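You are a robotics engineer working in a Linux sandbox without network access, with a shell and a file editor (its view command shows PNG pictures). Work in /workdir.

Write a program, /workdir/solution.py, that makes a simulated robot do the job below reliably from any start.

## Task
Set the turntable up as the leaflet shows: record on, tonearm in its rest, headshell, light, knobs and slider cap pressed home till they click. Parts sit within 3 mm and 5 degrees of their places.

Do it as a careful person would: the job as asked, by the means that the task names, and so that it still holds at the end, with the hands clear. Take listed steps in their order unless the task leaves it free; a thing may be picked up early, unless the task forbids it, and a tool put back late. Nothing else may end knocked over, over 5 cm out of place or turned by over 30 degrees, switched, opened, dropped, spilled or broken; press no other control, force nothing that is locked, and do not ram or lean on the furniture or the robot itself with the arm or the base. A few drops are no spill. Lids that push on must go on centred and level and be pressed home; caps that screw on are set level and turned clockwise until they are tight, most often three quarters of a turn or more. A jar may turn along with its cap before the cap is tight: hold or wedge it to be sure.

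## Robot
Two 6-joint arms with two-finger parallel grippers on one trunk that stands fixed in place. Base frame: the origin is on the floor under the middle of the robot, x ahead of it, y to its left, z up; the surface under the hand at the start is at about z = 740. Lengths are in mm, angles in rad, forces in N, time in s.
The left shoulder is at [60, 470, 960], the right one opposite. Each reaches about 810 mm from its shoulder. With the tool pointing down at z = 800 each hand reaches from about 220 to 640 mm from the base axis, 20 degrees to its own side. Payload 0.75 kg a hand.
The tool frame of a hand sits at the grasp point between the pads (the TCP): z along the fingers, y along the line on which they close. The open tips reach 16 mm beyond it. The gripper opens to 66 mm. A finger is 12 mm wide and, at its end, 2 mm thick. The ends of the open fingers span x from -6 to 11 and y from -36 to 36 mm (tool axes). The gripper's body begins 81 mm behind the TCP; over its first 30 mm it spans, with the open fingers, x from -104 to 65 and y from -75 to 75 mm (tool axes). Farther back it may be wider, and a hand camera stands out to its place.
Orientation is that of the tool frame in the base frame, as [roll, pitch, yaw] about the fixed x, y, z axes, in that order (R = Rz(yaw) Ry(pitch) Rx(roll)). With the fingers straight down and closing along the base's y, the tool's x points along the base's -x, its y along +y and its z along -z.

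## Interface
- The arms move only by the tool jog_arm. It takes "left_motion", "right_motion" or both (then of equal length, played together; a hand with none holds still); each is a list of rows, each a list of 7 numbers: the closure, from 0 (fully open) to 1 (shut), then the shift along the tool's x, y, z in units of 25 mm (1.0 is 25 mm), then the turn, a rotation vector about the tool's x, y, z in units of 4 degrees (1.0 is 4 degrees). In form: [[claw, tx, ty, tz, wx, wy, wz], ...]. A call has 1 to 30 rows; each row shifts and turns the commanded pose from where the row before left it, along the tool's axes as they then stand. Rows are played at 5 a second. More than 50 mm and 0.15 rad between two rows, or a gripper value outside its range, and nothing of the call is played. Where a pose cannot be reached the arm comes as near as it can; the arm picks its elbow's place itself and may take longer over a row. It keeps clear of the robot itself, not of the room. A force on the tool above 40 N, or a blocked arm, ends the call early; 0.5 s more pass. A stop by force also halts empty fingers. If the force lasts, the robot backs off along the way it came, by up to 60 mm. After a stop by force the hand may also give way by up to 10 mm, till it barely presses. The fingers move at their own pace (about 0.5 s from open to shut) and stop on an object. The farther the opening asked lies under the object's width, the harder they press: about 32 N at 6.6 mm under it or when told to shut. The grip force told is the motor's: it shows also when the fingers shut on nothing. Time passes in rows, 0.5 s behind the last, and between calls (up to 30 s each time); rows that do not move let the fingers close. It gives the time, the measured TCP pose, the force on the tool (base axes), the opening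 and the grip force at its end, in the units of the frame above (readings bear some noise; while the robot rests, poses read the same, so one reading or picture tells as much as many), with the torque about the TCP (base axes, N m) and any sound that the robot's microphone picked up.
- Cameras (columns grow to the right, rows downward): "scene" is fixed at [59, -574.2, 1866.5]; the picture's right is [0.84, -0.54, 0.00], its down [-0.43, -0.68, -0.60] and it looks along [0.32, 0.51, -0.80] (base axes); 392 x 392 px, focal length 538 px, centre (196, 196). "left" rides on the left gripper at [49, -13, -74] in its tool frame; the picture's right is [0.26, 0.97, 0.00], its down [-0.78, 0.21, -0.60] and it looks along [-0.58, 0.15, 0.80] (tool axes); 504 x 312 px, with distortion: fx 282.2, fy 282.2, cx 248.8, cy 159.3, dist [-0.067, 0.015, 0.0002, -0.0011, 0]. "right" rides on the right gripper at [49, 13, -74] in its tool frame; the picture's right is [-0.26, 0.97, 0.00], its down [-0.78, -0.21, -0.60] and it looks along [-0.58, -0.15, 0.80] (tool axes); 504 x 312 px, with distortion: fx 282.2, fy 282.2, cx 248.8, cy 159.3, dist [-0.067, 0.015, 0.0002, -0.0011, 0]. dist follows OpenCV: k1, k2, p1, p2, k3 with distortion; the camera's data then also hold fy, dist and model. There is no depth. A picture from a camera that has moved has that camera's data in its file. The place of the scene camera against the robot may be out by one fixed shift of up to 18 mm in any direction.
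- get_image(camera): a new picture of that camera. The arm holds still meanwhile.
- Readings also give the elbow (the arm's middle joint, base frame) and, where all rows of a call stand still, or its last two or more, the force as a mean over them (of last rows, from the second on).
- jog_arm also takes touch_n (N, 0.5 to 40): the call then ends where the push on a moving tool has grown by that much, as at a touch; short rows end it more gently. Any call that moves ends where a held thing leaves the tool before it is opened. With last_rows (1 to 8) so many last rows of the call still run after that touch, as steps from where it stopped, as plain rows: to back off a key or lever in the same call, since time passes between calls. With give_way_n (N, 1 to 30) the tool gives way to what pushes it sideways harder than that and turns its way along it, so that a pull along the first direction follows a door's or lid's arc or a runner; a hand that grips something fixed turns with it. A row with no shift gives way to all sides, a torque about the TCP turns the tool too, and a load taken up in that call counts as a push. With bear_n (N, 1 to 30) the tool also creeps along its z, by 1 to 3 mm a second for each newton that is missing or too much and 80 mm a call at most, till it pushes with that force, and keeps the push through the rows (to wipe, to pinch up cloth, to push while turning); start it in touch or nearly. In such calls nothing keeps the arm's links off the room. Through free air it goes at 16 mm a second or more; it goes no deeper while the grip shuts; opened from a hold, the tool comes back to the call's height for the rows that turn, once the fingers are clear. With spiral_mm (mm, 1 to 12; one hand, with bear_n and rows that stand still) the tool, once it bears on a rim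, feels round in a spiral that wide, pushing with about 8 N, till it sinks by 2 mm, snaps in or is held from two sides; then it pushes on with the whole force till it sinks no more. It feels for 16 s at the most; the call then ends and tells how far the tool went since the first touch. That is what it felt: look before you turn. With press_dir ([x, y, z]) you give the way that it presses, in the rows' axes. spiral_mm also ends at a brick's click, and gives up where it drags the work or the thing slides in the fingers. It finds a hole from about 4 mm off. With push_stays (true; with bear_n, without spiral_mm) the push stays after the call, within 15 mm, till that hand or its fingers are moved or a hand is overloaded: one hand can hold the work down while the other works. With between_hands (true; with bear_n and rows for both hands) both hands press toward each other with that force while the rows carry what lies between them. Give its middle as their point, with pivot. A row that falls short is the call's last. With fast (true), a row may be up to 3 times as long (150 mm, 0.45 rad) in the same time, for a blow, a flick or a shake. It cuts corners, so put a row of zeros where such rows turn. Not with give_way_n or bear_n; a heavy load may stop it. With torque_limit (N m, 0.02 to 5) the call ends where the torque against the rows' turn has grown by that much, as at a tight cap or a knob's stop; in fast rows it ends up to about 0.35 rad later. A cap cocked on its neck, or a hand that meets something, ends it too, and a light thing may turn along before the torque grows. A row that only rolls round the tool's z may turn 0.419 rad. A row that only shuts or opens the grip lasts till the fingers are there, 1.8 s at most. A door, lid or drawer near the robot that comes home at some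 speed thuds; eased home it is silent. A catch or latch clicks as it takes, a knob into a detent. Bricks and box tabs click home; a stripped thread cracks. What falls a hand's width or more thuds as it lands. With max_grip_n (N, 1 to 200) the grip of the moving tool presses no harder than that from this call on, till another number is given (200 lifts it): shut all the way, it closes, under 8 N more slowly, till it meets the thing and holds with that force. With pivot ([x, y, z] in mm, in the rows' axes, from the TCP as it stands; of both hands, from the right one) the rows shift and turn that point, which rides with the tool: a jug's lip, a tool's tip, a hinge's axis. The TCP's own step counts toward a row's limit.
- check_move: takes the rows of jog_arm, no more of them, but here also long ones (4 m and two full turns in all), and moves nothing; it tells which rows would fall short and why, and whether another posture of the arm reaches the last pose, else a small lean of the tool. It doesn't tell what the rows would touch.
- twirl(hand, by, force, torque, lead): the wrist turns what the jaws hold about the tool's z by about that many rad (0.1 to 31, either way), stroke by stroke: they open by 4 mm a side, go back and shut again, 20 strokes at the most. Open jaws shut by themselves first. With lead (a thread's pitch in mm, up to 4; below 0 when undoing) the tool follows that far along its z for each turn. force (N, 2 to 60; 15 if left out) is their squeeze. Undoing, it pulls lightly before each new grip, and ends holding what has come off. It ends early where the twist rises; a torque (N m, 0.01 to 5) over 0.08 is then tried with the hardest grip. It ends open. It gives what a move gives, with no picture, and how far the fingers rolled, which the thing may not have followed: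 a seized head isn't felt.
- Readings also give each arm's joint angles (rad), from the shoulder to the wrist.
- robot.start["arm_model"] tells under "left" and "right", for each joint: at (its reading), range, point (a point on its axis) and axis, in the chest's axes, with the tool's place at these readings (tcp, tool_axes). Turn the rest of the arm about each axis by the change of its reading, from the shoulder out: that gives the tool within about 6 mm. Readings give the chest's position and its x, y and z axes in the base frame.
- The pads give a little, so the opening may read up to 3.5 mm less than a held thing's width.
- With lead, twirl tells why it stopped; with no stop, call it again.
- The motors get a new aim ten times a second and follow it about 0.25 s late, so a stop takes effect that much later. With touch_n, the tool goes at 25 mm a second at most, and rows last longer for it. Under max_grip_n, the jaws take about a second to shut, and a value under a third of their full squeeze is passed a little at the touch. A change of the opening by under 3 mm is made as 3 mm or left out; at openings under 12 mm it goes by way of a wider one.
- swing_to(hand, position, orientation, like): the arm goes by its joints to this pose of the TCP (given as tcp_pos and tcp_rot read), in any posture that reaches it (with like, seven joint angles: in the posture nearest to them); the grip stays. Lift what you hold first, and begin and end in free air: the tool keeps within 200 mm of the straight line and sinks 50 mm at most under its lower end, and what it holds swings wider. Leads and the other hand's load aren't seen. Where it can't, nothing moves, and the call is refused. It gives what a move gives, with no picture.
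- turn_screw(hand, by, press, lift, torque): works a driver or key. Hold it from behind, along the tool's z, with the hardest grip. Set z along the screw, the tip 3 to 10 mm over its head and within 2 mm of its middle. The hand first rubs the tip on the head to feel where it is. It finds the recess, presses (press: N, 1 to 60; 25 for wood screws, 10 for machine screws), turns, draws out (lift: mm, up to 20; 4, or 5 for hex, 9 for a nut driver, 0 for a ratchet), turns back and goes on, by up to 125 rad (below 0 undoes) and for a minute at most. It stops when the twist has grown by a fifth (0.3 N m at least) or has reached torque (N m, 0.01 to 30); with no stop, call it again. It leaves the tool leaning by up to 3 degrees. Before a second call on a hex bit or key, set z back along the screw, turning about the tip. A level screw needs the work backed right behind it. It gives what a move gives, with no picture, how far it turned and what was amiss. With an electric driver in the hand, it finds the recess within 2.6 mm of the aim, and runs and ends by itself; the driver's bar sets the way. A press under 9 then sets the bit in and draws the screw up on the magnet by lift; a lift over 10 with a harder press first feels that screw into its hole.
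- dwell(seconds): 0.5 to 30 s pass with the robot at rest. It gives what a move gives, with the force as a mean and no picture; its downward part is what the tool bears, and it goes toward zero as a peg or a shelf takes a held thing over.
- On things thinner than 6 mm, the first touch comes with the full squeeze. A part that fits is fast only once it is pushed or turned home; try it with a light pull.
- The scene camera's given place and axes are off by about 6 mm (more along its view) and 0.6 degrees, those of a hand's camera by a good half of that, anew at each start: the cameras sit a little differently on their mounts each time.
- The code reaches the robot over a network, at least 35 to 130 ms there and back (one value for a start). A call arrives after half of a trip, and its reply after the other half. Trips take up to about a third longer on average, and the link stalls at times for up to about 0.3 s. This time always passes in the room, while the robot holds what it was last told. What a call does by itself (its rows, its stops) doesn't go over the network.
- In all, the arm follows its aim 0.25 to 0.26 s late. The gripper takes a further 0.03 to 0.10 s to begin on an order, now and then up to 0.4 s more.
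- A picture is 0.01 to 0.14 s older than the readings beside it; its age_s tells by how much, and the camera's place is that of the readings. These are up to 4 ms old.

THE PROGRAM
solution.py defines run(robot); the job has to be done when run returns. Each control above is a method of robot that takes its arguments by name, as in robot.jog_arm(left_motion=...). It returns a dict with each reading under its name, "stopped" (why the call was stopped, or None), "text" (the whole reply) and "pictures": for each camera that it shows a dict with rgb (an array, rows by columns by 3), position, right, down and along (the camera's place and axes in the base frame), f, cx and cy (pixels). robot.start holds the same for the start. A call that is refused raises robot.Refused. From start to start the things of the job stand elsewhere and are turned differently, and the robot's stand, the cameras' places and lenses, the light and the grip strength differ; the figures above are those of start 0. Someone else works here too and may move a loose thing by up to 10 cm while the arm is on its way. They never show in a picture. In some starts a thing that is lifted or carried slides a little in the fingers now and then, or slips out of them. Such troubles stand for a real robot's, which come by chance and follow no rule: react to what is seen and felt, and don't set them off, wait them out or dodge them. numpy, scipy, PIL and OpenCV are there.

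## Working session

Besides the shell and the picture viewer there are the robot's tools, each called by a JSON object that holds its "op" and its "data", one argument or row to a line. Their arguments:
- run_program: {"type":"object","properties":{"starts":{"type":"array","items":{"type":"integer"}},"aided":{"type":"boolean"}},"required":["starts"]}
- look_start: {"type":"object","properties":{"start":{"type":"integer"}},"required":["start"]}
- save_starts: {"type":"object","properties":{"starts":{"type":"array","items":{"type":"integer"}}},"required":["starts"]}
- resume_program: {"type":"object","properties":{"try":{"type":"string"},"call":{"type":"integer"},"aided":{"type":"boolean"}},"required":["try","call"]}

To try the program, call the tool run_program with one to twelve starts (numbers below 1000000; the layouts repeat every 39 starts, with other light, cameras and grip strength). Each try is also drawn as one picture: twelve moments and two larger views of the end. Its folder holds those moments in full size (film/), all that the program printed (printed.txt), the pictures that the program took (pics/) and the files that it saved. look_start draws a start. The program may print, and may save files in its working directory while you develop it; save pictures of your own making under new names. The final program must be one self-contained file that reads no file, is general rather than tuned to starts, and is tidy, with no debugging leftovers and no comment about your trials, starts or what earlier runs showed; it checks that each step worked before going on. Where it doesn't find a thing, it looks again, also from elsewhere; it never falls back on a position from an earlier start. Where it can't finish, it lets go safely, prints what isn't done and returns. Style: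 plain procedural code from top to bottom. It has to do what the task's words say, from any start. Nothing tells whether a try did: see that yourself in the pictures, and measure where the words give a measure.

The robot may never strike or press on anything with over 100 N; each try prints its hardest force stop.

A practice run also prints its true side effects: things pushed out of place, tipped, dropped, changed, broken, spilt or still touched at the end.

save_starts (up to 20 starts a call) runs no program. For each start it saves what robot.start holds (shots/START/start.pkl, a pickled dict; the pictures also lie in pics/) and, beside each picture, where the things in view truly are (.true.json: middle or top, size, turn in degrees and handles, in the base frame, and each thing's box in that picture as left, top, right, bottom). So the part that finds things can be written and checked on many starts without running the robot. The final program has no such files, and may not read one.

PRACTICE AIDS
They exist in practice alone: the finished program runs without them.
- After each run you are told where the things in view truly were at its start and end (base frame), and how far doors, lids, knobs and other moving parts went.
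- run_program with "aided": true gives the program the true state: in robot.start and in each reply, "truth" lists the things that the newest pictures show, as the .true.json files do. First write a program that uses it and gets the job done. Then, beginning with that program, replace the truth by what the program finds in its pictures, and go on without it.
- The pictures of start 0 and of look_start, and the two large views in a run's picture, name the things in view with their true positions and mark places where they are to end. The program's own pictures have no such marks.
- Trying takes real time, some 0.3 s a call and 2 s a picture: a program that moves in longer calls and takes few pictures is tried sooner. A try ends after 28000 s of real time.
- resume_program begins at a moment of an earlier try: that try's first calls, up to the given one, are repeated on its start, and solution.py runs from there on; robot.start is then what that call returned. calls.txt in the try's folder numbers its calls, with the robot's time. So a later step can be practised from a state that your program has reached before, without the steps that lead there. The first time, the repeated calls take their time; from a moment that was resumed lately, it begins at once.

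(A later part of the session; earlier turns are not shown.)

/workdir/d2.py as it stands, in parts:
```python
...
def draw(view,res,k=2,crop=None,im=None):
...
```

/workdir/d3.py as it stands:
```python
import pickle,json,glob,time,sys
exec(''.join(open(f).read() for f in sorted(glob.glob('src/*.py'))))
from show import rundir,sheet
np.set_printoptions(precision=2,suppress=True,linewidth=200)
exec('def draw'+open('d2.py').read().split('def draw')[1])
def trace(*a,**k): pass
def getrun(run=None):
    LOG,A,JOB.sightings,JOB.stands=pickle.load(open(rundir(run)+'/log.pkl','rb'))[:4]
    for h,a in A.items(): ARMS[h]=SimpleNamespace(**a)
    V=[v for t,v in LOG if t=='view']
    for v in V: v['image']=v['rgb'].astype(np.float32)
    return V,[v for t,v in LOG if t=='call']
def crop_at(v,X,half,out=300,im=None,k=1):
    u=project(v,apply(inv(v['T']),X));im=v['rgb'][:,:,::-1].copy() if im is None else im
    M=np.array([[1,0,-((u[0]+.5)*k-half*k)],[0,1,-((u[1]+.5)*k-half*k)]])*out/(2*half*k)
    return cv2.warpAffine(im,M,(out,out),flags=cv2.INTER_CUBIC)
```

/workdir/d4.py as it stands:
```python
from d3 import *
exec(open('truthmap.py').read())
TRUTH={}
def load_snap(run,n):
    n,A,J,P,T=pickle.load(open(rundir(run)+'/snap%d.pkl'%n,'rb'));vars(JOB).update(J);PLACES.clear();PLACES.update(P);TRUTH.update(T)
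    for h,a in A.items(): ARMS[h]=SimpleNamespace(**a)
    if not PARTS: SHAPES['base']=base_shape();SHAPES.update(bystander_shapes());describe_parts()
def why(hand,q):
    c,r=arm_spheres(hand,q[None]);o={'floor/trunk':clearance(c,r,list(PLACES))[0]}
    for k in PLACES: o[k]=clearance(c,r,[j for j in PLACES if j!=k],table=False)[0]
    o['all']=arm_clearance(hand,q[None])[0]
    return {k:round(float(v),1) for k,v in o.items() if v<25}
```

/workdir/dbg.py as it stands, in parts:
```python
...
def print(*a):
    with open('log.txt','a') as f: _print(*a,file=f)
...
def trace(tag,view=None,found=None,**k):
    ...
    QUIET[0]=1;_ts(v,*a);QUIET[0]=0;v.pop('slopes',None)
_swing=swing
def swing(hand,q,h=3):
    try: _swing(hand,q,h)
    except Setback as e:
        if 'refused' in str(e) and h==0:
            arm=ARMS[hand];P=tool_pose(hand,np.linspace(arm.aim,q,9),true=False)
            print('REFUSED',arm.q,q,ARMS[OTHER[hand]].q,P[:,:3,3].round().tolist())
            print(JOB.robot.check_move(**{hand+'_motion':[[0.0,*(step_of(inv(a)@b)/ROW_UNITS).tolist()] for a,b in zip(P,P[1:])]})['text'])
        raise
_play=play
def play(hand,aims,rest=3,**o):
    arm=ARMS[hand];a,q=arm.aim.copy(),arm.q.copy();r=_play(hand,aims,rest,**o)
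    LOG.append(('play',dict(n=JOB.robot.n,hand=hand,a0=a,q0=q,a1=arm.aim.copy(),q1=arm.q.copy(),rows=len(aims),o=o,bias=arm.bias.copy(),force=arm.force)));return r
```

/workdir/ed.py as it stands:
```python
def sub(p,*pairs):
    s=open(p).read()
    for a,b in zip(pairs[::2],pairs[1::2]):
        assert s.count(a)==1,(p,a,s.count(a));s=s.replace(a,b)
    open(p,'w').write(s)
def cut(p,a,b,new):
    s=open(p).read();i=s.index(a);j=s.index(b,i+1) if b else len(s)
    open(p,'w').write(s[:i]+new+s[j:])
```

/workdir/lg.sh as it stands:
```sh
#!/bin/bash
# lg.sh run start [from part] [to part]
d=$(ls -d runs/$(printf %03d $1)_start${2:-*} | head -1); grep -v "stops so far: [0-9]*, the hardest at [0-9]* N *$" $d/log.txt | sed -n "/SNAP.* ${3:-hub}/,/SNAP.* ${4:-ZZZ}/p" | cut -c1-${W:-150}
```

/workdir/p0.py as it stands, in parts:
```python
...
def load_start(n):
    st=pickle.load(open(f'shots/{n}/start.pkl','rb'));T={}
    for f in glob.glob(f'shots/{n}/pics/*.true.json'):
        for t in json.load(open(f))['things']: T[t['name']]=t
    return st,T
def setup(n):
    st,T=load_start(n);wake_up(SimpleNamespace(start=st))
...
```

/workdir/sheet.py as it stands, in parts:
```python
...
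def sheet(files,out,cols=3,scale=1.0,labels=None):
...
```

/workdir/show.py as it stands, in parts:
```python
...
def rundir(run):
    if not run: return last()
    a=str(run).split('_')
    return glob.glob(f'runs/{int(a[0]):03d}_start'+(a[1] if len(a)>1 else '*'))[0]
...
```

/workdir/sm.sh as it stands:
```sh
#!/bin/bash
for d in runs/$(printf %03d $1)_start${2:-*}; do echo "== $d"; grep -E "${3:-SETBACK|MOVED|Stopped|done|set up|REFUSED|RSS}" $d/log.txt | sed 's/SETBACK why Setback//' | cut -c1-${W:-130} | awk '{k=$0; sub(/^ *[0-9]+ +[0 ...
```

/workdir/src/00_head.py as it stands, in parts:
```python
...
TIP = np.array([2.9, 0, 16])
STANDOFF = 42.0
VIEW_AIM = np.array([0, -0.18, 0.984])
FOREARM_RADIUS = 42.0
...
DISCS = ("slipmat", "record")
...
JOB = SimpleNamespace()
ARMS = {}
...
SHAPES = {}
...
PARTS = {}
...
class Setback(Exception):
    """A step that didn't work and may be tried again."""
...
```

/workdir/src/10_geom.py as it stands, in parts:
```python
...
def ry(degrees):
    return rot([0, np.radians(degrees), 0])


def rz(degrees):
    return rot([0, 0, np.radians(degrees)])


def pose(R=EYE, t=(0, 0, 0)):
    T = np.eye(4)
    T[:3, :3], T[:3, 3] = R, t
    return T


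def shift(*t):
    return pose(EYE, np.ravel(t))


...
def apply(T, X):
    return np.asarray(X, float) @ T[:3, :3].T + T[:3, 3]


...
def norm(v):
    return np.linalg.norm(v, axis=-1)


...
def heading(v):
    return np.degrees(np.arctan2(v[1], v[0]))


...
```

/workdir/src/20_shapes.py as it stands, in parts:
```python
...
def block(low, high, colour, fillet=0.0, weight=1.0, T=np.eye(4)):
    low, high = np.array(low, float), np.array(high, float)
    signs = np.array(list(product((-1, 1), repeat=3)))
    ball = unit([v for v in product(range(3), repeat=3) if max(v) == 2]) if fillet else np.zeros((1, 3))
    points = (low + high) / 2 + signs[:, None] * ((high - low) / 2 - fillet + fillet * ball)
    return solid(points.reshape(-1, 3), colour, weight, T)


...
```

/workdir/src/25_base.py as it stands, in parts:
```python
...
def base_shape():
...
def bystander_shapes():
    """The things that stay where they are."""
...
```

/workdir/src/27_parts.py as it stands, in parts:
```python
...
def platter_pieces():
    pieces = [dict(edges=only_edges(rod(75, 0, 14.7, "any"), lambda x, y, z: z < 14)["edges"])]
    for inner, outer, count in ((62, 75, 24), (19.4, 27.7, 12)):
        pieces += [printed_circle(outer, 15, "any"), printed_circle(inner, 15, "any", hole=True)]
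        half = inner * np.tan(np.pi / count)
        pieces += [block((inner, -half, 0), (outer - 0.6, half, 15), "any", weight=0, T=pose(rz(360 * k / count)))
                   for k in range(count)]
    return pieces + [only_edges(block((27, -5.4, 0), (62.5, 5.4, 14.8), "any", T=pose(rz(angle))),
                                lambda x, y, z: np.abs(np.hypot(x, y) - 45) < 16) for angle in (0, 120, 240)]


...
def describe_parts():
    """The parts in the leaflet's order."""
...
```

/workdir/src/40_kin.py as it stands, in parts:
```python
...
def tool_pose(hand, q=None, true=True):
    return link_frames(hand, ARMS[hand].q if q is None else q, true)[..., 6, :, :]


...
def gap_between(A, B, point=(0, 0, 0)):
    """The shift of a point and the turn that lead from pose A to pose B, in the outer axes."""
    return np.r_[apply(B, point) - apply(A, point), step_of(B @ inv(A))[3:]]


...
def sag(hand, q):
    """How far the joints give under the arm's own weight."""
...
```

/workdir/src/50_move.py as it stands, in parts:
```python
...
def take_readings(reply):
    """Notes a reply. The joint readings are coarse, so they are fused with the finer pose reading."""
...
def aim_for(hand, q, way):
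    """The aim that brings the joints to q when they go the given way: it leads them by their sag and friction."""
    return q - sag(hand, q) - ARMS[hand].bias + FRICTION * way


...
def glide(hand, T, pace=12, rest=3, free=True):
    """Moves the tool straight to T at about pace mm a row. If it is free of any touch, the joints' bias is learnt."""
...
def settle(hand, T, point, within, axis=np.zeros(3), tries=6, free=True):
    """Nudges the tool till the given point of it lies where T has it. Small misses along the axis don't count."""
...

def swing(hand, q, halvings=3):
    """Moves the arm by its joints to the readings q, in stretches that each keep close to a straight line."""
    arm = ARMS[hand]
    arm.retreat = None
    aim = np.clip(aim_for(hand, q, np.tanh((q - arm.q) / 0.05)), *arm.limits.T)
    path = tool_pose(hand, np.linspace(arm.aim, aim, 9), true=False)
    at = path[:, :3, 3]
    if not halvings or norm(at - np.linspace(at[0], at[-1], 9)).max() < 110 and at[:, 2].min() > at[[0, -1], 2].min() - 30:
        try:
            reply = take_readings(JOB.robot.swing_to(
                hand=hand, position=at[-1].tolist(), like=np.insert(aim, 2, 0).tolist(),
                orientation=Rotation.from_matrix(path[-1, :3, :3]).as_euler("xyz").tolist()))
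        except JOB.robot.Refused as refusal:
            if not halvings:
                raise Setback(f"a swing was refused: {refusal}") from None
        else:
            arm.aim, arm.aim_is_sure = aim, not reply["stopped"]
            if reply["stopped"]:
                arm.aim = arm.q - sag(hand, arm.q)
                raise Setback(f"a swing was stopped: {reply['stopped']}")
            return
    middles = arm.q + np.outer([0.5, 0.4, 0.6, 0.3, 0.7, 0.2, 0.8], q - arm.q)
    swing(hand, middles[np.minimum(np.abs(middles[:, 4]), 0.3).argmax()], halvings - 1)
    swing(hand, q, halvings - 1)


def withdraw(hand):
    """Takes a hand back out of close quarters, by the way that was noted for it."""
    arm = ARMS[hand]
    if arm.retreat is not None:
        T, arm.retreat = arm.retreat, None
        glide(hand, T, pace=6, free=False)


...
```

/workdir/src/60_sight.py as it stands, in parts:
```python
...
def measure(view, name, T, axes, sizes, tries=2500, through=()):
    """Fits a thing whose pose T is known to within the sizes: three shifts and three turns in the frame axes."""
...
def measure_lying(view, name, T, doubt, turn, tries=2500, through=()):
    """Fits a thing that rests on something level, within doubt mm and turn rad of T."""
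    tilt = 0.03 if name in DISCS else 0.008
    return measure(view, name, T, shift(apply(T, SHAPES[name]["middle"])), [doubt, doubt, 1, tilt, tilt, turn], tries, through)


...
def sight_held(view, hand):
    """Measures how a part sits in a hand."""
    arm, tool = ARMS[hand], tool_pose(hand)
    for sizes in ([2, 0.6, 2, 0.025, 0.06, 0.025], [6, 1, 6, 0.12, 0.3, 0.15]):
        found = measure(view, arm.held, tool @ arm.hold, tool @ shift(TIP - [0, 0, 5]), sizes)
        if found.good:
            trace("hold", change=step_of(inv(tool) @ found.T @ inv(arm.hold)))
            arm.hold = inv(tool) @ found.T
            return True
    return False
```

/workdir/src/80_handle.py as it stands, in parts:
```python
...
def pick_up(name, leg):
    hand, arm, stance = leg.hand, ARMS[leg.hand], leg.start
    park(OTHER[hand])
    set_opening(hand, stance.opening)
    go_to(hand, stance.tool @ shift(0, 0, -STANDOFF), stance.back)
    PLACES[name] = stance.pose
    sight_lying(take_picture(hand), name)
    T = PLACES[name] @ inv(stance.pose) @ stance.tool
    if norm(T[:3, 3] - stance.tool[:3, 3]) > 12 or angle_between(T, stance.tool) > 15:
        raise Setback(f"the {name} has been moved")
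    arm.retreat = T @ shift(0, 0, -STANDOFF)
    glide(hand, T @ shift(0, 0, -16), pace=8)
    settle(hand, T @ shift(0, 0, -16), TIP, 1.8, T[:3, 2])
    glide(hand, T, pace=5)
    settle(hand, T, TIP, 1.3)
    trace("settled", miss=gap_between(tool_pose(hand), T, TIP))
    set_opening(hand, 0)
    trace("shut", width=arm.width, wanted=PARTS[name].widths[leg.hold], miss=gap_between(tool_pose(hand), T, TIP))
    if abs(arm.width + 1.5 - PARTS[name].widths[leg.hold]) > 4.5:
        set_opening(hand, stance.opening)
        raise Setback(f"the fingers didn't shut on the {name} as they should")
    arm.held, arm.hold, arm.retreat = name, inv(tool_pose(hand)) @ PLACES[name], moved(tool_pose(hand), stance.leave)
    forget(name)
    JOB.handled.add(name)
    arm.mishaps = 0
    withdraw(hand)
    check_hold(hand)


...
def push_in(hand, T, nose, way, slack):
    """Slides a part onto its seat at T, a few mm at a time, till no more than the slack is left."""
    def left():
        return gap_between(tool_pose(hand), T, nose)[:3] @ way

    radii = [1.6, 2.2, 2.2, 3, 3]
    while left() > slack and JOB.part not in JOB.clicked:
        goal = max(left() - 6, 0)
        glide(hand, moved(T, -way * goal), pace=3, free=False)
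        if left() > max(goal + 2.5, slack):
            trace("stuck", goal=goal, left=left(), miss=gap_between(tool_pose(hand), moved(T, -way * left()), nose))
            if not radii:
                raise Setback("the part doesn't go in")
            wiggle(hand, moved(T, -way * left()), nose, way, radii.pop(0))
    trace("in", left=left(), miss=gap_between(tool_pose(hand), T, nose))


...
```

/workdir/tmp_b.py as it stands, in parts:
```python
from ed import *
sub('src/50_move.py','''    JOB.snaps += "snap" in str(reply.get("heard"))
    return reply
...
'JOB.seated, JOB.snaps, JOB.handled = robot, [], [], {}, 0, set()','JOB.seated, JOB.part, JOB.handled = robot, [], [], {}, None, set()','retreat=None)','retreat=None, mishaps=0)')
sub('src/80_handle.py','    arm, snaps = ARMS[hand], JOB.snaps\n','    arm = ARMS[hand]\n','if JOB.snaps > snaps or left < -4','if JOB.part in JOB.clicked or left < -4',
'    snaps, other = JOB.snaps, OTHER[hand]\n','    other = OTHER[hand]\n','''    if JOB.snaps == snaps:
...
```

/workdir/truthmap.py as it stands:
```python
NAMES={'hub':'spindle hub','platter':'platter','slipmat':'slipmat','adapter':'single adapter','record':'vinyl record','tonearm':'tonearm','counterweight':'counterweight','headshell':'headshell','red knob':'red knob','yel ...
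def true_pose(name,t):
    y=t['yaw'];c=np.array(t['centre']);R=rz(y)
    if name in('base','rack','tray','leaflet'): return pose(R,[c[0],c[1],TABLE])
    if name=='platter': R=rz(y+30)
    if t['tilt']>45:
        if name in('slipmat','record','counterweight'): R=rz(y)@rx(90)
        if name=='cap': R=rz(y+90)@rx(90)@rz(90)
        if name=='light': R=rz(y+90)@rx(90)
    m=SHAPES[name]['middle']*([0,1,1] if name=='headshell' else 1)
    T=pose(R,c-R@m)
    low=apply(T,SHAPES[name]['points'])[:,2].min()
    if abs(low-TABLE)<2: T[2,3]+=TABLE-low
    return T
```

View /workdir/v/a1.png

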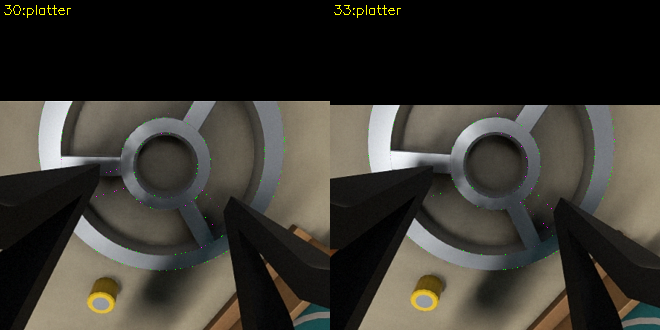

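```bash
cd /workdir; grep -A6 REFUSED runs/038*/log.txt | cut -c1-330 | head -50; W=150 ./sm.sh 38 4[247]; W=150 ./sm.sh 38 5[24]
```

```text
runs/038_start42/log.txt:REFUSED [0.42 0.53 1.5  0.28 0.26 0.19] [ 0.58  0.58  1.74  0.18 -0.3  -0.62] [-0.11 -0.56  1.76  0.01  1.45  2.59] [[625.0, 203.0, 936.0], [622.0, 196.0, 928.0], [618.0, 188.0, 921.0], [613.0, 181.0, 914.0], [608.0, 173.0, 908.0], [602.0, 165.0, 902.0], [595.0, 158.0, 897.0], [587.0, 151.0, 892.0], [579
runs/038_start42/log.txt-every row is in reach
runs/038_start42/log.txt- 268  417 SETBACK why Setback('a swing was refused: it found no way there; nothing moved')
runs/038_start42/log.txt- 269  417 record v54 support 0.85 count 95 surprise 1.6
runs/038_start42/log.txt- 269  417 hold change [0.1 0.8 -1.8 0.3 -0.4 0.3]
runs/038_start42/log.txt- 269  417 PLAN record 3.0 L84/84(cam above)
runs/038_start42/log.txt-     call 270 swing_to stops so far: 2, the hardest at 42 N 
--
runs/038_start42/log.txt:REFUSED [0.53 0.28 2.24 0.7  0.19 1.21] [ 0.74  0.26  2.08  0.89 -0.18  0.62] [-0.11 -0.57  1.77 -0.    1.46 -0.44] [[406.0, -236.0, 824.0], [415.0, -225.0, 833.0], [423.0, -213.0, 842.0], [430.0, -202.0, 852.0], [436.0, -191.0, 862.0], [442.0, -180.0, 872.0], [446.0, -169.0, 883.0], [450.0, -159.0, 894.
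runs/038_start42/log.txt-every row is in reach
runs/038_start42/log.txt- 604  910 SETBACK why Setback('a swing was refused: it found no way there; nothing moved')
runs/038_start42/log.txt- 605  910 light v103 support 0.86 count 101 surprise 0.5
runs/038_start42/log.txt- 605  910 hold change [0.6 -0.1 0.8 -0.0 -0.1 0.2]
runs/038_start42/log.txt- 605  910 PLAN light 2.6 R75/75(cam below)
runs/038_start42/log.txt-     call 606 swing_to stops so far: 2, the hardest at 42 N 
runs/038_start42/log.txt:REFUSED [0.53 0.03 2.36 0.72 0.19 1.19] [ 0.74  0.25  2.17  0.92 -0.2   0.59] [-0.11 -0.57  1.77 -0.    1.46 -0.44] [[382.0, -252.0, 884.0], [391.0, -242.0, 884.0], [398.0, -231.0, 884.0], [406.0, -220.0, 884.0], [412.0, -209.0, 884.0], [419.0, -199.0, 883.0], [424.0, -189.0, 882.0], [429.0, -179.0, 881.
runs/038_start42/log.txt-every row is in reach
runs/038_start42/log.txt- 607  912 SETBACK why Setback('a swing was refused: it found no way there; nothing moved')
runs/038_start42/log.txt- 608  912 light v104 support 0.85 count 103 surprise 0.2
runs/038_start42/log.txt- 608  912 hold change [-0.1 0.1 0.0 -0.0 0.5 -0.1]
runs/038_start42/log.txt- 608  912 PLAN light 5.2 R14/14(cam above)+R23/67(cam above)
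runs/038_start42/log.txt-     call 609 swing_to stops so far: 2, the hardest at 42 N 
--
runs/038_start44/log.txt:REFUSED [0.47 0.45 1.36 0.41 0.33 0.2 ] [ 0.72  0.65  1.6   0.38 -0.4  -1.03] [-0.1  -0.57  1.76 -0.01  1.45  2.38] [[625.0, 157.0, 1038.0], [622.0, 143.0, 1021.0], [618.0, 129.0, 1005.0], [613.0, 116.0, 988.0], [606.0, 103.0, 973.0], [598.0, 91.0, 957.0], [589.0, 81.0, 943.0], [579.0, 71.0, 928.0], [567
runs/038_start44/log.txt-every row is in reach
runs/038_start44/log.txt- 200  336 SETBACK why Setback('a swing was refused: it found no way there; nothing moved')
runs/038_start44/log.txt- 201  336 slipmat v46 support 0.86 count 91 surprise 0.8
runs/038_start44/log.txt- 201  336 hold change [0.1 0.1 -0.5 -0.1 1.6 -0.7]
runs/038_start44/log.txt- 201  336 PLAN slipmat 3.5 L84/84(cam below)
runs/038_start44/log.txt- 208  346 slipmat v47 support 0.88 count 96 surprise 0.6
--
runs/038_start47/log.txt:REFUSED [0.57 0.13 1.69 0.3  0.23 0.29] [ 0.72  0.34  1.91  0.41 -0.38 -0.61] [-0.1  -0.57  1.76 -0.01  1.45  2.2 ] [[529.0, 152.0, 1092.0], [530.0, 143.0, 1077.0], [529.0, 136.0, 1062.0], [528.0, 129.0, 1047.0], [526.0, 124.0, 1032.0], [524.0, 119.0, 1017.0], [521.0, 115.0, 1002.0], [517.0, 113.0, 988.0
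runs/038_start47/log.txt-every row is in reach
runs/038_start47/log.txt- 166  238 SETBACK why Setback('a swing was refused: it found no way there; nothing moved')
runs/038_start47/log.txt- 167  238 slipmat v41 support 0.87 count 83 surprise 1.2
runs/038_start47/log.txt- 167  238 hold change [-0.2 -0.1 0.0 -0.2 -3.0 0.9]
runs/038_start47/log.txt- 167  238 PLAN slipmat 3.1 L84/84(cam below)
runs/038_start47/log.txt- 174  246 slipmat v42 support 0.93 count 70 surprise 1.7
--
runs/038_start47/log.txt:REFUSED [0.39 0.17 1.82 0.11 0.24 0.33] [ 0.5   0.34  2.01  0.04 -0.38 -0.51] [-0.11 -0.56  1.76  0.    1.45  2.6 ] [[560.0, 258.0, 1009.0], [561.0, 251.0, 998.0], [562.0, 245.0, 988.0], [561.0, 238.0, 977.0], [560.0, 232.0, 967.0], [558.0, 225.0, 958.0], [555.0, 219.0, 948.0], [551.0, 213.0, 939.0], [54
runs/038_start47/log.txt-every row is in reach
runs/038_start47/log.txt- 244  352 SETBACK why Setback('a swing was refused: it found no way there; nothing moved')
runs/038_start47/log.txt- 245  352 record v53 support 0.76 count 92 surprise 2.2
runs/038_start47/log.txt- 245  352 hold change [0.2 1.1 -1.0 -0.2 2.9 -0.5]
runs/038_start47/log.txt- 245  352 PLAN record 3.1 L84/84(cam above)
runs/038_start47/log.txt- 252  361 record v54 support 0.77 count 88 surprise 1.8
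--
runs/038_start47/log.txt:REFUSED [ 0.56  0.48  1.95 -0.01  0.35  2.33] [ 0.52  0.49  2.02 -0.57 -0.21  1.51] [-0.1  -0.56  1.75  0.    1.46 -0.91] [[453.0, -230.0, 791.0], [464.0, -229.0, 793.0], [473.0, -228.0, 796.0], [481.0, -225.0, 800.0], [488.0, -221.0, 804.0], [493.0, -216.0, 808.0], [496.0, -210.0, 812.0], [498.0, -203.0
runs/038_start47/log.txt-every row is in reach
runs/038_start47/log.txt- 504  728 SETBACK why Setback('a swing was refused: it found no way there; nothing moved')
== runs/038_start42
     MOVED 93 spindle hub [-2. -2.  0.] turn 10 tilt 0
     MOVED 119 platter [ 7. -1.  0.] turn 1 tilt 0
 122  174 ('the hand was stopped: stopped in row 2 (left hand): the force on the tool passed its limit at 42 N (the readings are from after the stop);
     MOVED 123 platter [-2.  2.  0.] turn -1 tilt 0
     MOVED 128 platter [15. -2.  0.] turn 3 tilt 0
   (x2)
 130  186 ('the hand was stopped: stopped in row 5 (left hand): the force on the tool passed its limit at 40 N (the readings are from after the stop);
 136  194 ('the platter has been moved')
     MOVED 145 platter [2. 4. 0.] turn 2 tilt 0
REFUSED [0.42 0.53 1.5  0.28 0.26 0.19] [ 0.58  0.58  1.74  0.18 -0.3  -0.62] [-0.11 -0.56  1.76  0.01  1.45  2.59] [[625.0, 203.0, 936.0], [622.0, 19
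 268  417 ('a swing was refused: it found no way there; nothing moved')
     MOVED 337 counterweight [2. 0. 3.] turn 0 tilt 90
     MOVED 337 parts block [ 2. -6.  0.] turn 4 tilt 0
     MOVED 426 tonearm [-1.  0. -3.] turn -1 tilt 90
REFUSED [0.53 0.28 2.24 0.7  0.19 1.21] [ 0.74  0.26  2.08  0.89 -0.18  0.62] [-0.11 -0.57  1.77 -0.    1.46 -0.44] [[406.0, -236.0, 824.0], [415.0, -
 604  910 ('a swing was refused: it found no way there; nothing moved')
REFUSED [0.53 0.03 2.36 0.72 0.19 1.19] [ 0.74  0.25  2.17  0.92 -0.2   0.59] [-0.11 -0.57  1.77 -0.    1.46 -0.44] [[382.0, -252.0, 884.0], [391.0, -
 607  912 ('a swing was refused: it found no way there; nothing moved')
The turntable is set up.
RSS 225 CPU 85
== runs/038_start44
     MOVED 85 spindle hub [50. 11.  0.] turn 2 tilt 0
     MOVED 86 spindle hub [29.  7.  0.] turn 0 tilt 0
  88  128 SETBACK why Missing('hub')
     MOVED 194 vinyl record [ 0. -7.  0.] turn 0 tilt 91
REFUSED [0.47 0.45 1.36 0.41 0.33 0.2 ] [ 0.72  0.65  1.6   0.38 -0.4  -1.03] [-0.1  -0.57  1.76 -0.01  1.45  2.38] [[625.0, 157.0, 1038.0], [622.0, 1
 200  336 ('a swing was refused: it found no way there; nothing moved')
 229  402 ("the part doesn't go in")
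 332  588 ('there is no way to bring the tonearm to its place')
   (x9)
Stopped: the tonearm couldn't be fitted (there is no way to bring the tonearm to its place)
Not done: tonearm, counterweight, headshell, red knob, yellow knob, blue knob, cap, light
RSS 188 CPU 61
== runs/038_start47
REFUSED [0.57 0.13 1.69 0.3  0.23 0.29] [ 0.72  0.34  1.91  0.41 -0.38 -0.61] [-0.1  -0.57  1.76 -0.01  1.45  2.2 ] [[529.0, 152.0, 1092.0], [530.0, 1
 166  238 ('a swing was refused: it found no way there; nothing moved')
REFUSED [0.39 0.17 1.82 0.11 0.24 0.33] [ 0.5   0.34  2.01  0.04 -0.38 -0.51] [-0.11 -0.56  1.76  0.    1.45  2.6 ] [[560.0, 258.0, 1009.0], [561.0, 2
 244  352 ('a swing was refused: it found no way there; nothing moved')
     MOVED 389 tonearm [ 0.  1. -3.] turn 0 tilt 90
REFUSED [ 0.56  0.48  1.95 -0.01  0.35  2.33] [ 0.52  0.49  2.02 -0.57 -0.21  1.51] [-0.1  -0.56  1.75  0.    1.46 -0.91] [[453.0, -230.0, 791.0], [46
 504  728 ('a swing was refused: it found no way there; nothing moved')
REFUSED [ 0.55  0.48  1.98 -0.19  0.13  1.99] [ 0.52  0.44  2.04 -0.54 -0.19  1.54] [-0.1  -0.56  1.75  0.    1.46 -0.91] [[481.0, -220.0, 811.0], [48
 508  731 ('a swing was refused: it found no way there; nothing moved')
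 550  818 ("the part doesn't go in")
   (x4)
The turntable is set up.
RSS 238 CPU 94
== runs/038_start52
REFUSED [0.55 0.27 1.72 0.02 0.25 0.36] [ 0.65  0.39  1.99 -0.03 -0.37 -0.52] [-0.11 -0.56  1.76 -0.    1.45  2.14] [[544.0, 170.0, 994.0], [541.0, 16
 229  334 ('a swing was refused: it found no way there; nothing moved')
     MOVED 354 tonearm [-1.  0. -3.] turn 0 tilt 90
 528  796 SETBACK why Missing('light')
The turntable is set up.
RSS 225 CPU 103
== runs/038_start54
     MOVED 167 vinyl record [-2.  7.  0.] turn -1 tilt 91
     MOVED 242 vinyl record [-4. -1.  1.] turn 1 tilt 88
     MOVED 242 record rack [-8. -1.  0.] turn 1 tilt 0
     MOVED 243 record rack [-3.  2.  0.] turn 0 tilt 0
REFUSED [0.46 0.43 1.43 0.15 0.3  0.28] [ 0.6   0.52  1.76  0.04 -0.38 -0.72] [-0.11 -0.56  1.76  0.    1.45  2.6 ] [[624.0, 182.0, 1021.0], [621.0, 1
 249  385 ('a swing was refused: it found no way there; nothing moved')
     MOVED 402 tonearm [ 0.  0. -3.] turn -2 tilt 90
 548  859 ("the part doesn't go in")
 588  915 ('no clear way for the arm')
   (x9)
Stopped: the light couldn't be fitted (no clear way for the arm)
Not done: light
RSS 215 CPU 77
```

```bash
cd /workdir; W=150 ./lg.sh 38 47 cap light | grep -v "call " | head -60; cat an21.py
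```

```text
SNAP 486 cap
 490  709 cap v90 support 0.97 count 67 surprise 0.5
 490  709 cap v90 support 0.76 count 85 surprise 0.5
 493  714 cap v91 support 1.00 count 85 surprise 1.0
 493  714 cap v91 support 0.82 count 71 surprise 1.0
 493  714 ends votes [89.1 61.0]
 493  714 PLAN cap 3.8 R15/75(cam below)
 497  720 cap v92 support 0.91 count 57 surprise 1.2
 499  724 settled miss [-0.7 -0.3 -0.0 -0.1 0.3 -0.2]
 500  725 shut width 21.4 wanted 22.0 miss [-0.8 -1.1 -0.2 -0.2 0.3 -0.3]
 502  727 cap v93 support 0.95 count 40 surprise 2.0
 502  727 hold change [0.9 -0.5 0.1 0.1 -6.2 0.3]
 502  727 PLAN cap 2.6 R68/68(cam below)
REFUSED [ 0.56  0.48  1.95 -0.01  0.35  2.33] [ 0.52  0.49  2.02 -0.57 -0.21  1.51] [-0.1  -0.56  1.75  0.    1.46 -0.91] [[453.0, -230.0, 791.0], [46
every row is in reach
 504  728 SETBACK why Setback('a swing was refused: it found no way there; nothing moved')
 505  728 cap v94 support 0.97 count 38 surprise 0.3
 505  728 hold change [0.0 0.2 -0.1 0.4 -0.2 0.0]
 505  728 PLAN cap 2.6 R68/68(cam below)
REFUSED [ 0.55  0.48  1.98 -0.19  0.13  1.99] [ 0.52  0.44  2.04 -0.54 -0.19  1.54] [-0.1  -0.56  1.75  0.    1.46 -0.91] [[481.0, -220.0, 811.0], [48
every row is in reach
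 508  731 SETBACK why Setback('a swing was refused: it found no way there; nothing moved')
 509  731 cap v95 support 1.00 count 48 surprise 1.8
 509  731 hold change [-0.6 0.4 -0.1 0.2 5.8 -0.3]
 509  731 PLAN cap 4.6 R16/16(cam above)+R23/67(cam below)
 514  740 cap v96 support 1.00 count 38 surprise 1.9
 514  740 hold change [0.4 -0.3 0.4 0.4 -5.7 0.6]
 516  744 down miss [0.9 -1.1 -1.0 0.2 -0.3 -0.1]
 520  750 cap v97 support 1.00 count 57 surprise 0.6
 520  750 PLAN cap 3.1 R31/60(cam below)
 524  754 cap v98 support 0.93 count 88 surprise 0.4
 526  758 settled miss [-0.2 0.7 0.1 0.0 0.1 0.2]
 527  759 shut width 21.4 wanted 22.0 miss [1.9 0.5 0.3 0.2 -0.3 -0.0]
 529  761 cap v99 support 0.98 count 46 surprise 1.0
 529  761 hold change [1.1 0.5 0.4 0.5 -0.2 -0.2]
 529  761 PLAN cap 2.0 R59/59(cam below)
 534  768 base v100 support 0.93 count 296 surprise 0.9
 536  770 cap v101 support 0.95 count 39 surprise 2.5
 536  770 hold change [-1.6 -0.8 4.2 -0.4 -0.1 0.2]
 536  770 base v101 support 0.95 count 276 surprise 0.8
 539  774 close miss [0.0 0.2 0.9 0.2 0.1 -0.2]
 540  776 stuck goal 4.6 left 8.5 miss [-1.9 -0.8 0.0 -0.4 0.3 0.3]
 542  785 stuck goal 2.3 left 8.1 miss [-2.3 -2.8 0.0 -0.8 0.6 -0.0]
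 544  793 stuck goal 2.4 left 8.4 miss [-2.7 -1.8 0.0 -0.4 0.3 0.3]
 546  801 stuck goal 2.4 left 8.0 miss [-2.9 -2.9 0.0 -0.8 0.1 0.1]
 548  810 stuck goal 2.0 left 8.2 miss [-1.7 -1.5 0.0 -0.8 0.1 0.2]
 550  818 stuck goal 2.4 left 8.3 miss [-3.0 -2.1 0.0 -0.8 0.5 0.4]
 550  818 SETBACK why Setback("the part doesn't go in")
 553  822 cap v102 support 0.87 count 38 surprise 0.6
 553  822 hold change [-0.3 -0.3 0.5 -0.5 0.2 0.5]
 553  822 PLAN cap 1.9 R60/60(cam below)
 556  824 base v103 support 0.91 count 314 surprise 0.4
 558  826 cap v104 support 0.85 count 39 surprise 1.0
 558  826 hold change [-0.1 -0.5 0.4 0.2 -0.6 -0.1]
 558  826 base v104 support 0.94 count 273 surprise 0.5
 560  830 close miss [0.3 0.3 0.3 0.0 -0.3 0.2]
 561  832 stuck goal 5.2 left 8.7 miss [-0.3 -1.5 0.0 -0.7 0.1 -0.0]
 563  840 stuck goal 2.5 left 7.7 miss [-1.6 -4.6 0.0 -0.9 0.4 -0.1]
 565  848 stuck goal 2.6 left 8.5 miss [-1.4 -3.2 0.0 -0.6 0.6 -0.1]
 567  857 stuck goal 2.4 left 8.5 miss [-0.5 -2.7 0.0 -0.7 0.6 -0.0]
# in-hand: measured hold against truth, per part
from d4 import *
SHAPES['base']=base_shape();SHAPES.update(bystander_shapes());describe_parts()
for run in sys.argv[1:]:
    V,C=getrun(run);o={}
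    for v in V:
        for k,f in v['fits'][:2]:
            if k in PARTS and k not in v['places'] and NAMES[k] in v['truth'] and len(v['fits'])<6 and norm(apply(f['T'],SHAPES[k]['middle']))<190 and f['support']>.6:
                m=SHAPES[k]['middle']*([0,1,1] if k=='headshell' else 1)
                D=v['places']['base']@inv(true_pose('base',v['truth']['turntable base']))
                tool=v['T']@inv(v['cam'])
                o.setdefault(k,[]).append((apply(v['cam']@f['T'],m),apply(inv(tool)@D,v['truth'][NAMES[k]]['centre'])))
    print(run)
    for k,l in o.items():
        l=np.array(l);print('  %-8s'%k[:8],'est',(l[1:,0]-l[:-1,0]).round(0).astype(int)[:4].tolist(),'true',(l[1:,1]-l[:-1,1]).round(0).astype(int)[:4].tolist(),'err',(l[:,0]-l[:,1]).round(0).astype(int)[:4].tolist())
```

```bash
cd /workdir; cat > sv2.py <<'EOF'
# big crops, raw + fit
from d4 import *
run=sys.argv[1];V,C=getrun(run)
if not PARTS: SHAPES['base']=base_shape();SHAPES.update(bystander_shapes());describe_parts()
ims=[];lab=[]
for a in sys.argv[2:]:
    i,_,name=a.partition(':');v=V[int(i)]
    tag,f=[x for x in v['fits'] if x[0].startswith(name)][-1]
    X=apply(f['T'],SHAPES[tag]['middle']);half=max(25,1.2*SHAPES[tag]['radius']*v['f']/X[2])
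    ims.append(crop_at(v,apply(v['T'],X),half,420,draw(v,f,6),6));lab.append(a)
sheet(ims,'v/a.png',min(3,len(ims)),1,lab)
EOF
python sv2.py 38_47 93:cap 95:cap 98:cap 99:cap 101:cap 104:cap
```

```text
(no output)
```

View /workdir/v/a.png

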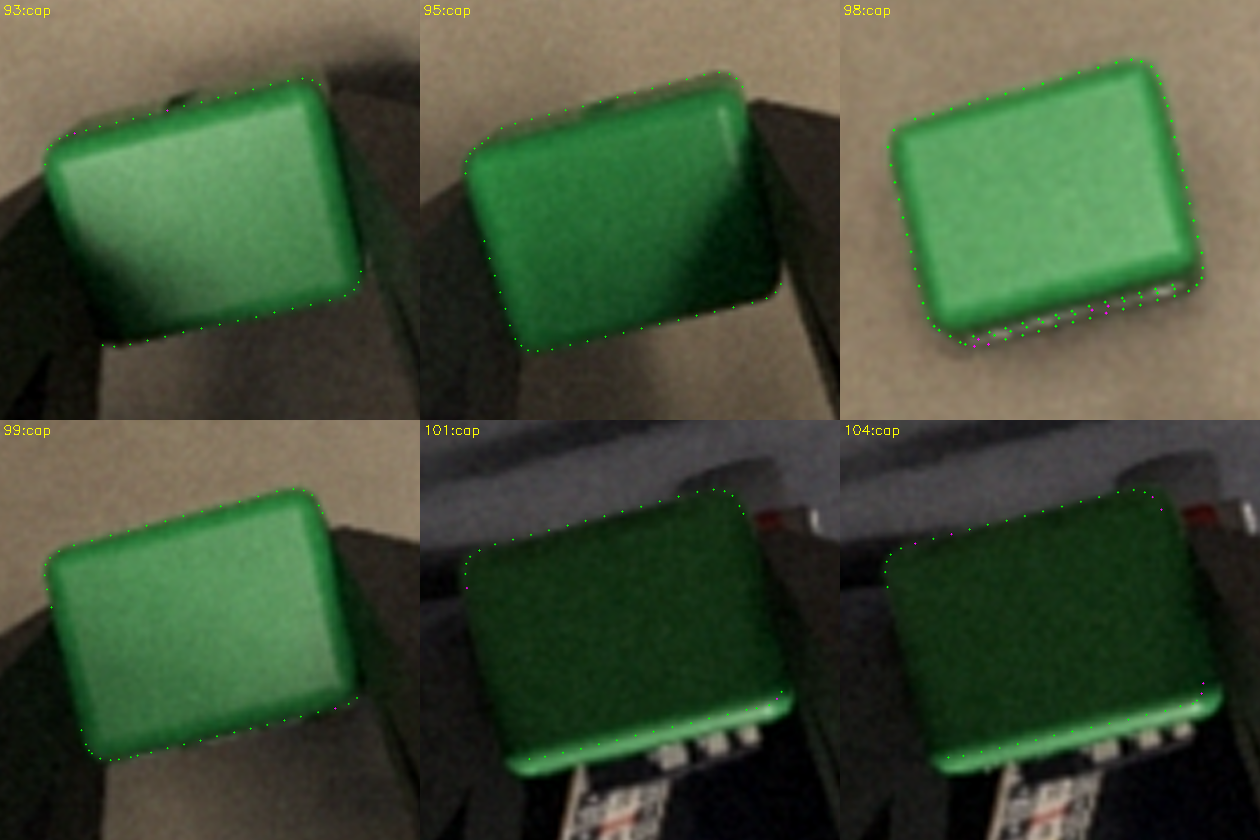

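```bash
cd /workdir; cat > /tmp/e.py <<'EOF'
from ed import *
sub('src/60_sight.py',
'''    tilt = 0.03 if name in DISCS else 0.008
    return measure(view, name, T, shift(apply(T, SHAPES[name]["middle"])), [doubt, doubt, 1, tilt, tilt, turn], tries, through)
''','''    tilt, axes = 0.03 if name in DISCS else 0.008, shift(apply(T, SHAPES[name]["middle"]))
    found = measure(view, name, T, axes, [doubt, doubt, 1, tilt, tilt, turn], tries, through)
    if name == "platter" and found.good:
        spoke_turns = [found.T @ pose(rz(angle)) for angle in range(-60, 60, 10)]
        found = max((measure(view, name, T, axes, [0.3, 0.3, 0.3, 0.002, 0.002, 0.1], 100, through) for T in spoke_turns),
                    key=lambda candidate: candidate.evidence)
    return found
''',
'''    """Measures how a part sits in a hand."""
    arm, tool = ARMS[hand], tool_pose(hand)
    for sizes in ([2, 0.6, 2, 0.025, 0.06, 0.025], [6, 1, 6, 0.12, 0.3, 0.15]):
        found = measure(view, arm.held, tool @ arm.hold, tool @ shift(TIP - [0, 0, 5]), sizes)
''','''    """Measures how a part sits in a hand. A picture tells little about how far away a small part is."""
    arm, tool = ARMS[hand], tool_pose(hand)
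    depth = min(2, (SHAPES[arm.held]["radius"] / 40) ** 2)
    for sizes in ([2, 0.6, depth, 0.025, 0.06, 0.025], [6, 1, 3 * depth + 1, 0.12, 0.3, 0.15]):
        found = measure(view, arm.held, tool @ arm.hold, tool @ pose(ry(SIGHT_SLANT), TIP - [0, 0, 5]), sizes)
''')
sub('src/00_head.py','''VIEW_AIM =''','''SIGHT_SLANT = -28
VIEW_AIM =''')
sub('src/27_parts.py','''block((27, -5.4, 0), (62.5, 5.4, 14.8), "any", T=pose(rz(angle)))''','''block((27, -5.4, 0), (62.5, 5.4, 14.8), "any", weight=2, T=pose(rz(angle)))''')
cut('src/50_move.py','def swing(','def withdraw(','''def swing(hand, q, halvings=3):
    """Moves the arm by its joints to the readings q, in stretches that each keep close to a straight line."""
    arm = ARMS[hand]
    arm.retreat = None
    aim = np.clip(aim_for(hand, q, np.tanh((q - arm.q) / 0.05)), *arm.limits.T)
    path = tool_pose(hand, np.linspace(arm.aim, aim, 9), true=False)
    at = path[:, :3, 3]
    curved = norm(at - np.linspace(at[0], at[-1], 9)).max() > 110 or at[:, 2].min() < at[[0, -1], 2].min() - 30
    if halvings and curved:
        middles = arm.q + np.outer([0.5, 0.4, 0.6, 0.3, 0.7, 0.2, 0.8], q - arm.q)
        swing(hand, middles[np.minimum(np.abs(middles[:, 4]), 0.3).argmax()], halvings - 1)
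        swing(hand, q, halvings - 1)
        return
    try:
        take_readings(JOB.robot.swing_to(
            hand=hand, position=at[-1].tolist(), like=np.insert(aim, 2, 0).tolist(),
            orientation=Rotation.from_matrix(path[-1, :3, :3]).as_euler("xyz").tolist()))
    except JOB.robot.Refused:
        trace("swing refused", q=arm.q, to=q)
        play(hand, np.linspace(arm.aim, aim, int(np.abs(aim - arm.aim).sum() / 0.06) + 2)[1:])
    arm.aim, arm.aim_is_sure = aim, not JOB.reply["stopped"] and np.abs(arm.q - q).max() < 0.25
    if not arm.aim_is_sure:
        arm.aim = arm.q - sag(hand, arm.q)
        raise Setback(f"a swing went astray ({JOB.reply['stopped']})")


''')
sub('src/80_handle.py','radii = [1.6, 2.2, 2.2, 3, 3]','radii = [1.6, 2.2, 3, 4, 5]',
'''    glide(hand, T, pace=5)
    settle(hand, T, TIP, 1.3)
''','''    glide(hand, T, pace=5)
    if gap_between(tool_pose(hand), T, TIP)[:3] @ T[:3, 2] > 5:
        raise Setback(f"the fingers met something on the way to the {name}")
    settle(hand, T, TIP, 1.3)
''')
cut('dbg.py','_swing=swing','_play=play','')
EOF
python /tmp/e.py; ./mk.sh; cat > t3.py <<'EOF'
from d4 import *
import d3
for run,n in (('38_40',106),('38_48',None),('38_51',None),('38_42',None)):
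    V,C=getrun(run)
    if n is None: n=int([l for l in open(rundir(run)+'/log.txt') if l.startswith('SNAP') and 'platter' in l][0].split()[1])
    load_snap(run,n);print(run,JOB.bare_table.min(0),JOB.bare_table.max(0))
    for v in V[:33]:
        if any(t=='platter' and f['support']>.7 for t,f in v['fits']) and 'platter' in v['places'] and 'platter' in v['truth']:
            t0=time.time();f=measure_lying(v,'platter',v['places']['platter'],3,.06)
            print('  ',v['i'],'%.2f %.0f'%(f.support,f.evidence),'before %.1f'%((heading(v['places']['platter'][:3,0])-v['truth']['platter']['yaw']-30+60)%120-60),'after %.1f'%((heading(f.T[:3,0])-v['truth']['platter']['yaw']-30+60)%120-60),'%.1fs'%(time.time()-t0))
EOF
python t3.py
```

```text
38_40 [ 180. -600.] [860. 510.]
   30 0.82 279 before 17.4 after 0.9 1.6s
   31 0.82 283 before 17.4 after 1.3 1.5s
   32 0.78 255 before 19.9 after 1.5 1.8s
38_48 [ 180. -580.] [890. 590.]
38_51 [ 190. -600.] [870. 510.]
   32 0.91 352 before 19.8 after -0.5 1.7s
38_42 [ 270. -600.] [890. 570.]
```

```bash
cd /workdir; python - <<'EOF'
from ed import *
sub('p0.py','''    return st,T
if __name__''','''    JOB.bare_table=np.array([(200,-600),(860,-600),(860,600),(200,600)],float)
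    return st,T
if __name__''')
EOF
(python p0.py $(seq 0 19) > o1.txt 2>&1 &) ; python p0.py $(seq 20 38) > o2.txt 2>&1; sleep 20; cat o1.txt o2.txt | python -c "
import sys,re
for l in sys.stdin:
    h,_,r=l.partition(': ');parts=[p.strip() for p in r.split('|')]
    out=[p for p in parts[:-1] if 'unseen' in p or 'inf' in p or float(p.split()[-2] if len(p.split())>2 and not p.split()[-1].startswith(('inf')) else 99)>7 or '+' in p]
    print(h,' | '.join(out),parts[-1])"
```

```text
0 [445.  23.] -89 adapter unseen | cap 5 R0/0+R23/67 | ligh inf 18s
1 [444. -72.] -85  8s
2 [523.  13.] -94  5s
3 [518. -42.] -93  8s
4 [525.  35.] -89  6s
5 [554.  22.] 97 tone 4 R15/15+R37/37 | head 17 R7/7+L45/45 | yell 2 R0/0+L7/7 | ligh 5 R0/0+L38/52 10s
6 [537. -35.] -86  6s
7 [475. -81.] 93 cap 6 R0/0+L38/52 8s
8 [497.  24.] -97  6s
9 [439.  19.] -85 cap 5 R0/0+R23/67 | ligh 4 L0/0+L23/67 31s
10 [540.  65.] -82 coun inf 7s
11 [541. 132.] -88 tone 10 R37/37+R45/45+L30/30 | coun 10 R60/30+L53/42 11s
12 [405. -74.] -90 cap 4 R0/0+R23/67 17s
13 [415. -30.] -90 ligh 4 R0/0+R30/60 26s
14 [469. -47.] 91 head 17 R45/45 | cap 5 R0/0+L23/67 9s
15 [542. -29.] -93  6s
16 [476. -38.] 91 hub unseen | head 6 R0/0+L30/30 | cap 6 R0/0+L38/52 8s
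20 [418. 128.] -89 head 2 R15/15+L15/15 9s
21 [500.  20.] -88 reco 9 L*21/84 4s
22 [442.   6.] -91  10s
23 [430.  30.] -93 ligh 4 R0/0+L15/75 17s
24 [524. -41.] -90 reco 13 L*51/84 | cap inf 13s
25 [448.  53.] 92 slip inf | reco inf | tone 3 R0/0+R37/37 | head 12 R*15/7+L15/15 | cap 5 R38/52+L7/7 19s
26 [583.  12.] -87 hub 2 R0/0+L30/30 | reco 11 L*32/84 | coun inf 5s
27 [405. -25.] -88 ligh inf 20s
28 [429.  24.] -84  7s
29 [519. -30.] -84 cap 12 R*53/37 7s
30 [609. -44.] -87 reco 12 L*42/84 | coun inf 4s
31 [493.  10.] -96  5s
32 [451.  11.] -89 hub unseen | cap 8 R*15/75 7s
33 [582. -45.] -92 reco 11 L*32/84 5s
34 [409.  17.] -96 red knob unseen 9s
35 [560.  56.] -90 reco 12 L*24/84 | coun inf | cap 11 R45/45+R23/67 7s
36 [535. -20.] -89 reco 11 L*32/84 | cap 9 R*45/45 | ligh 13 R*40/0+R23/67 11s
37 [470. 117.] -84  7s
38 [546. 123.] -98 reco 9 L*7/84 | tone 5 R30/30+L30/30 | coun 10 R67/23+L53/42 7s
```

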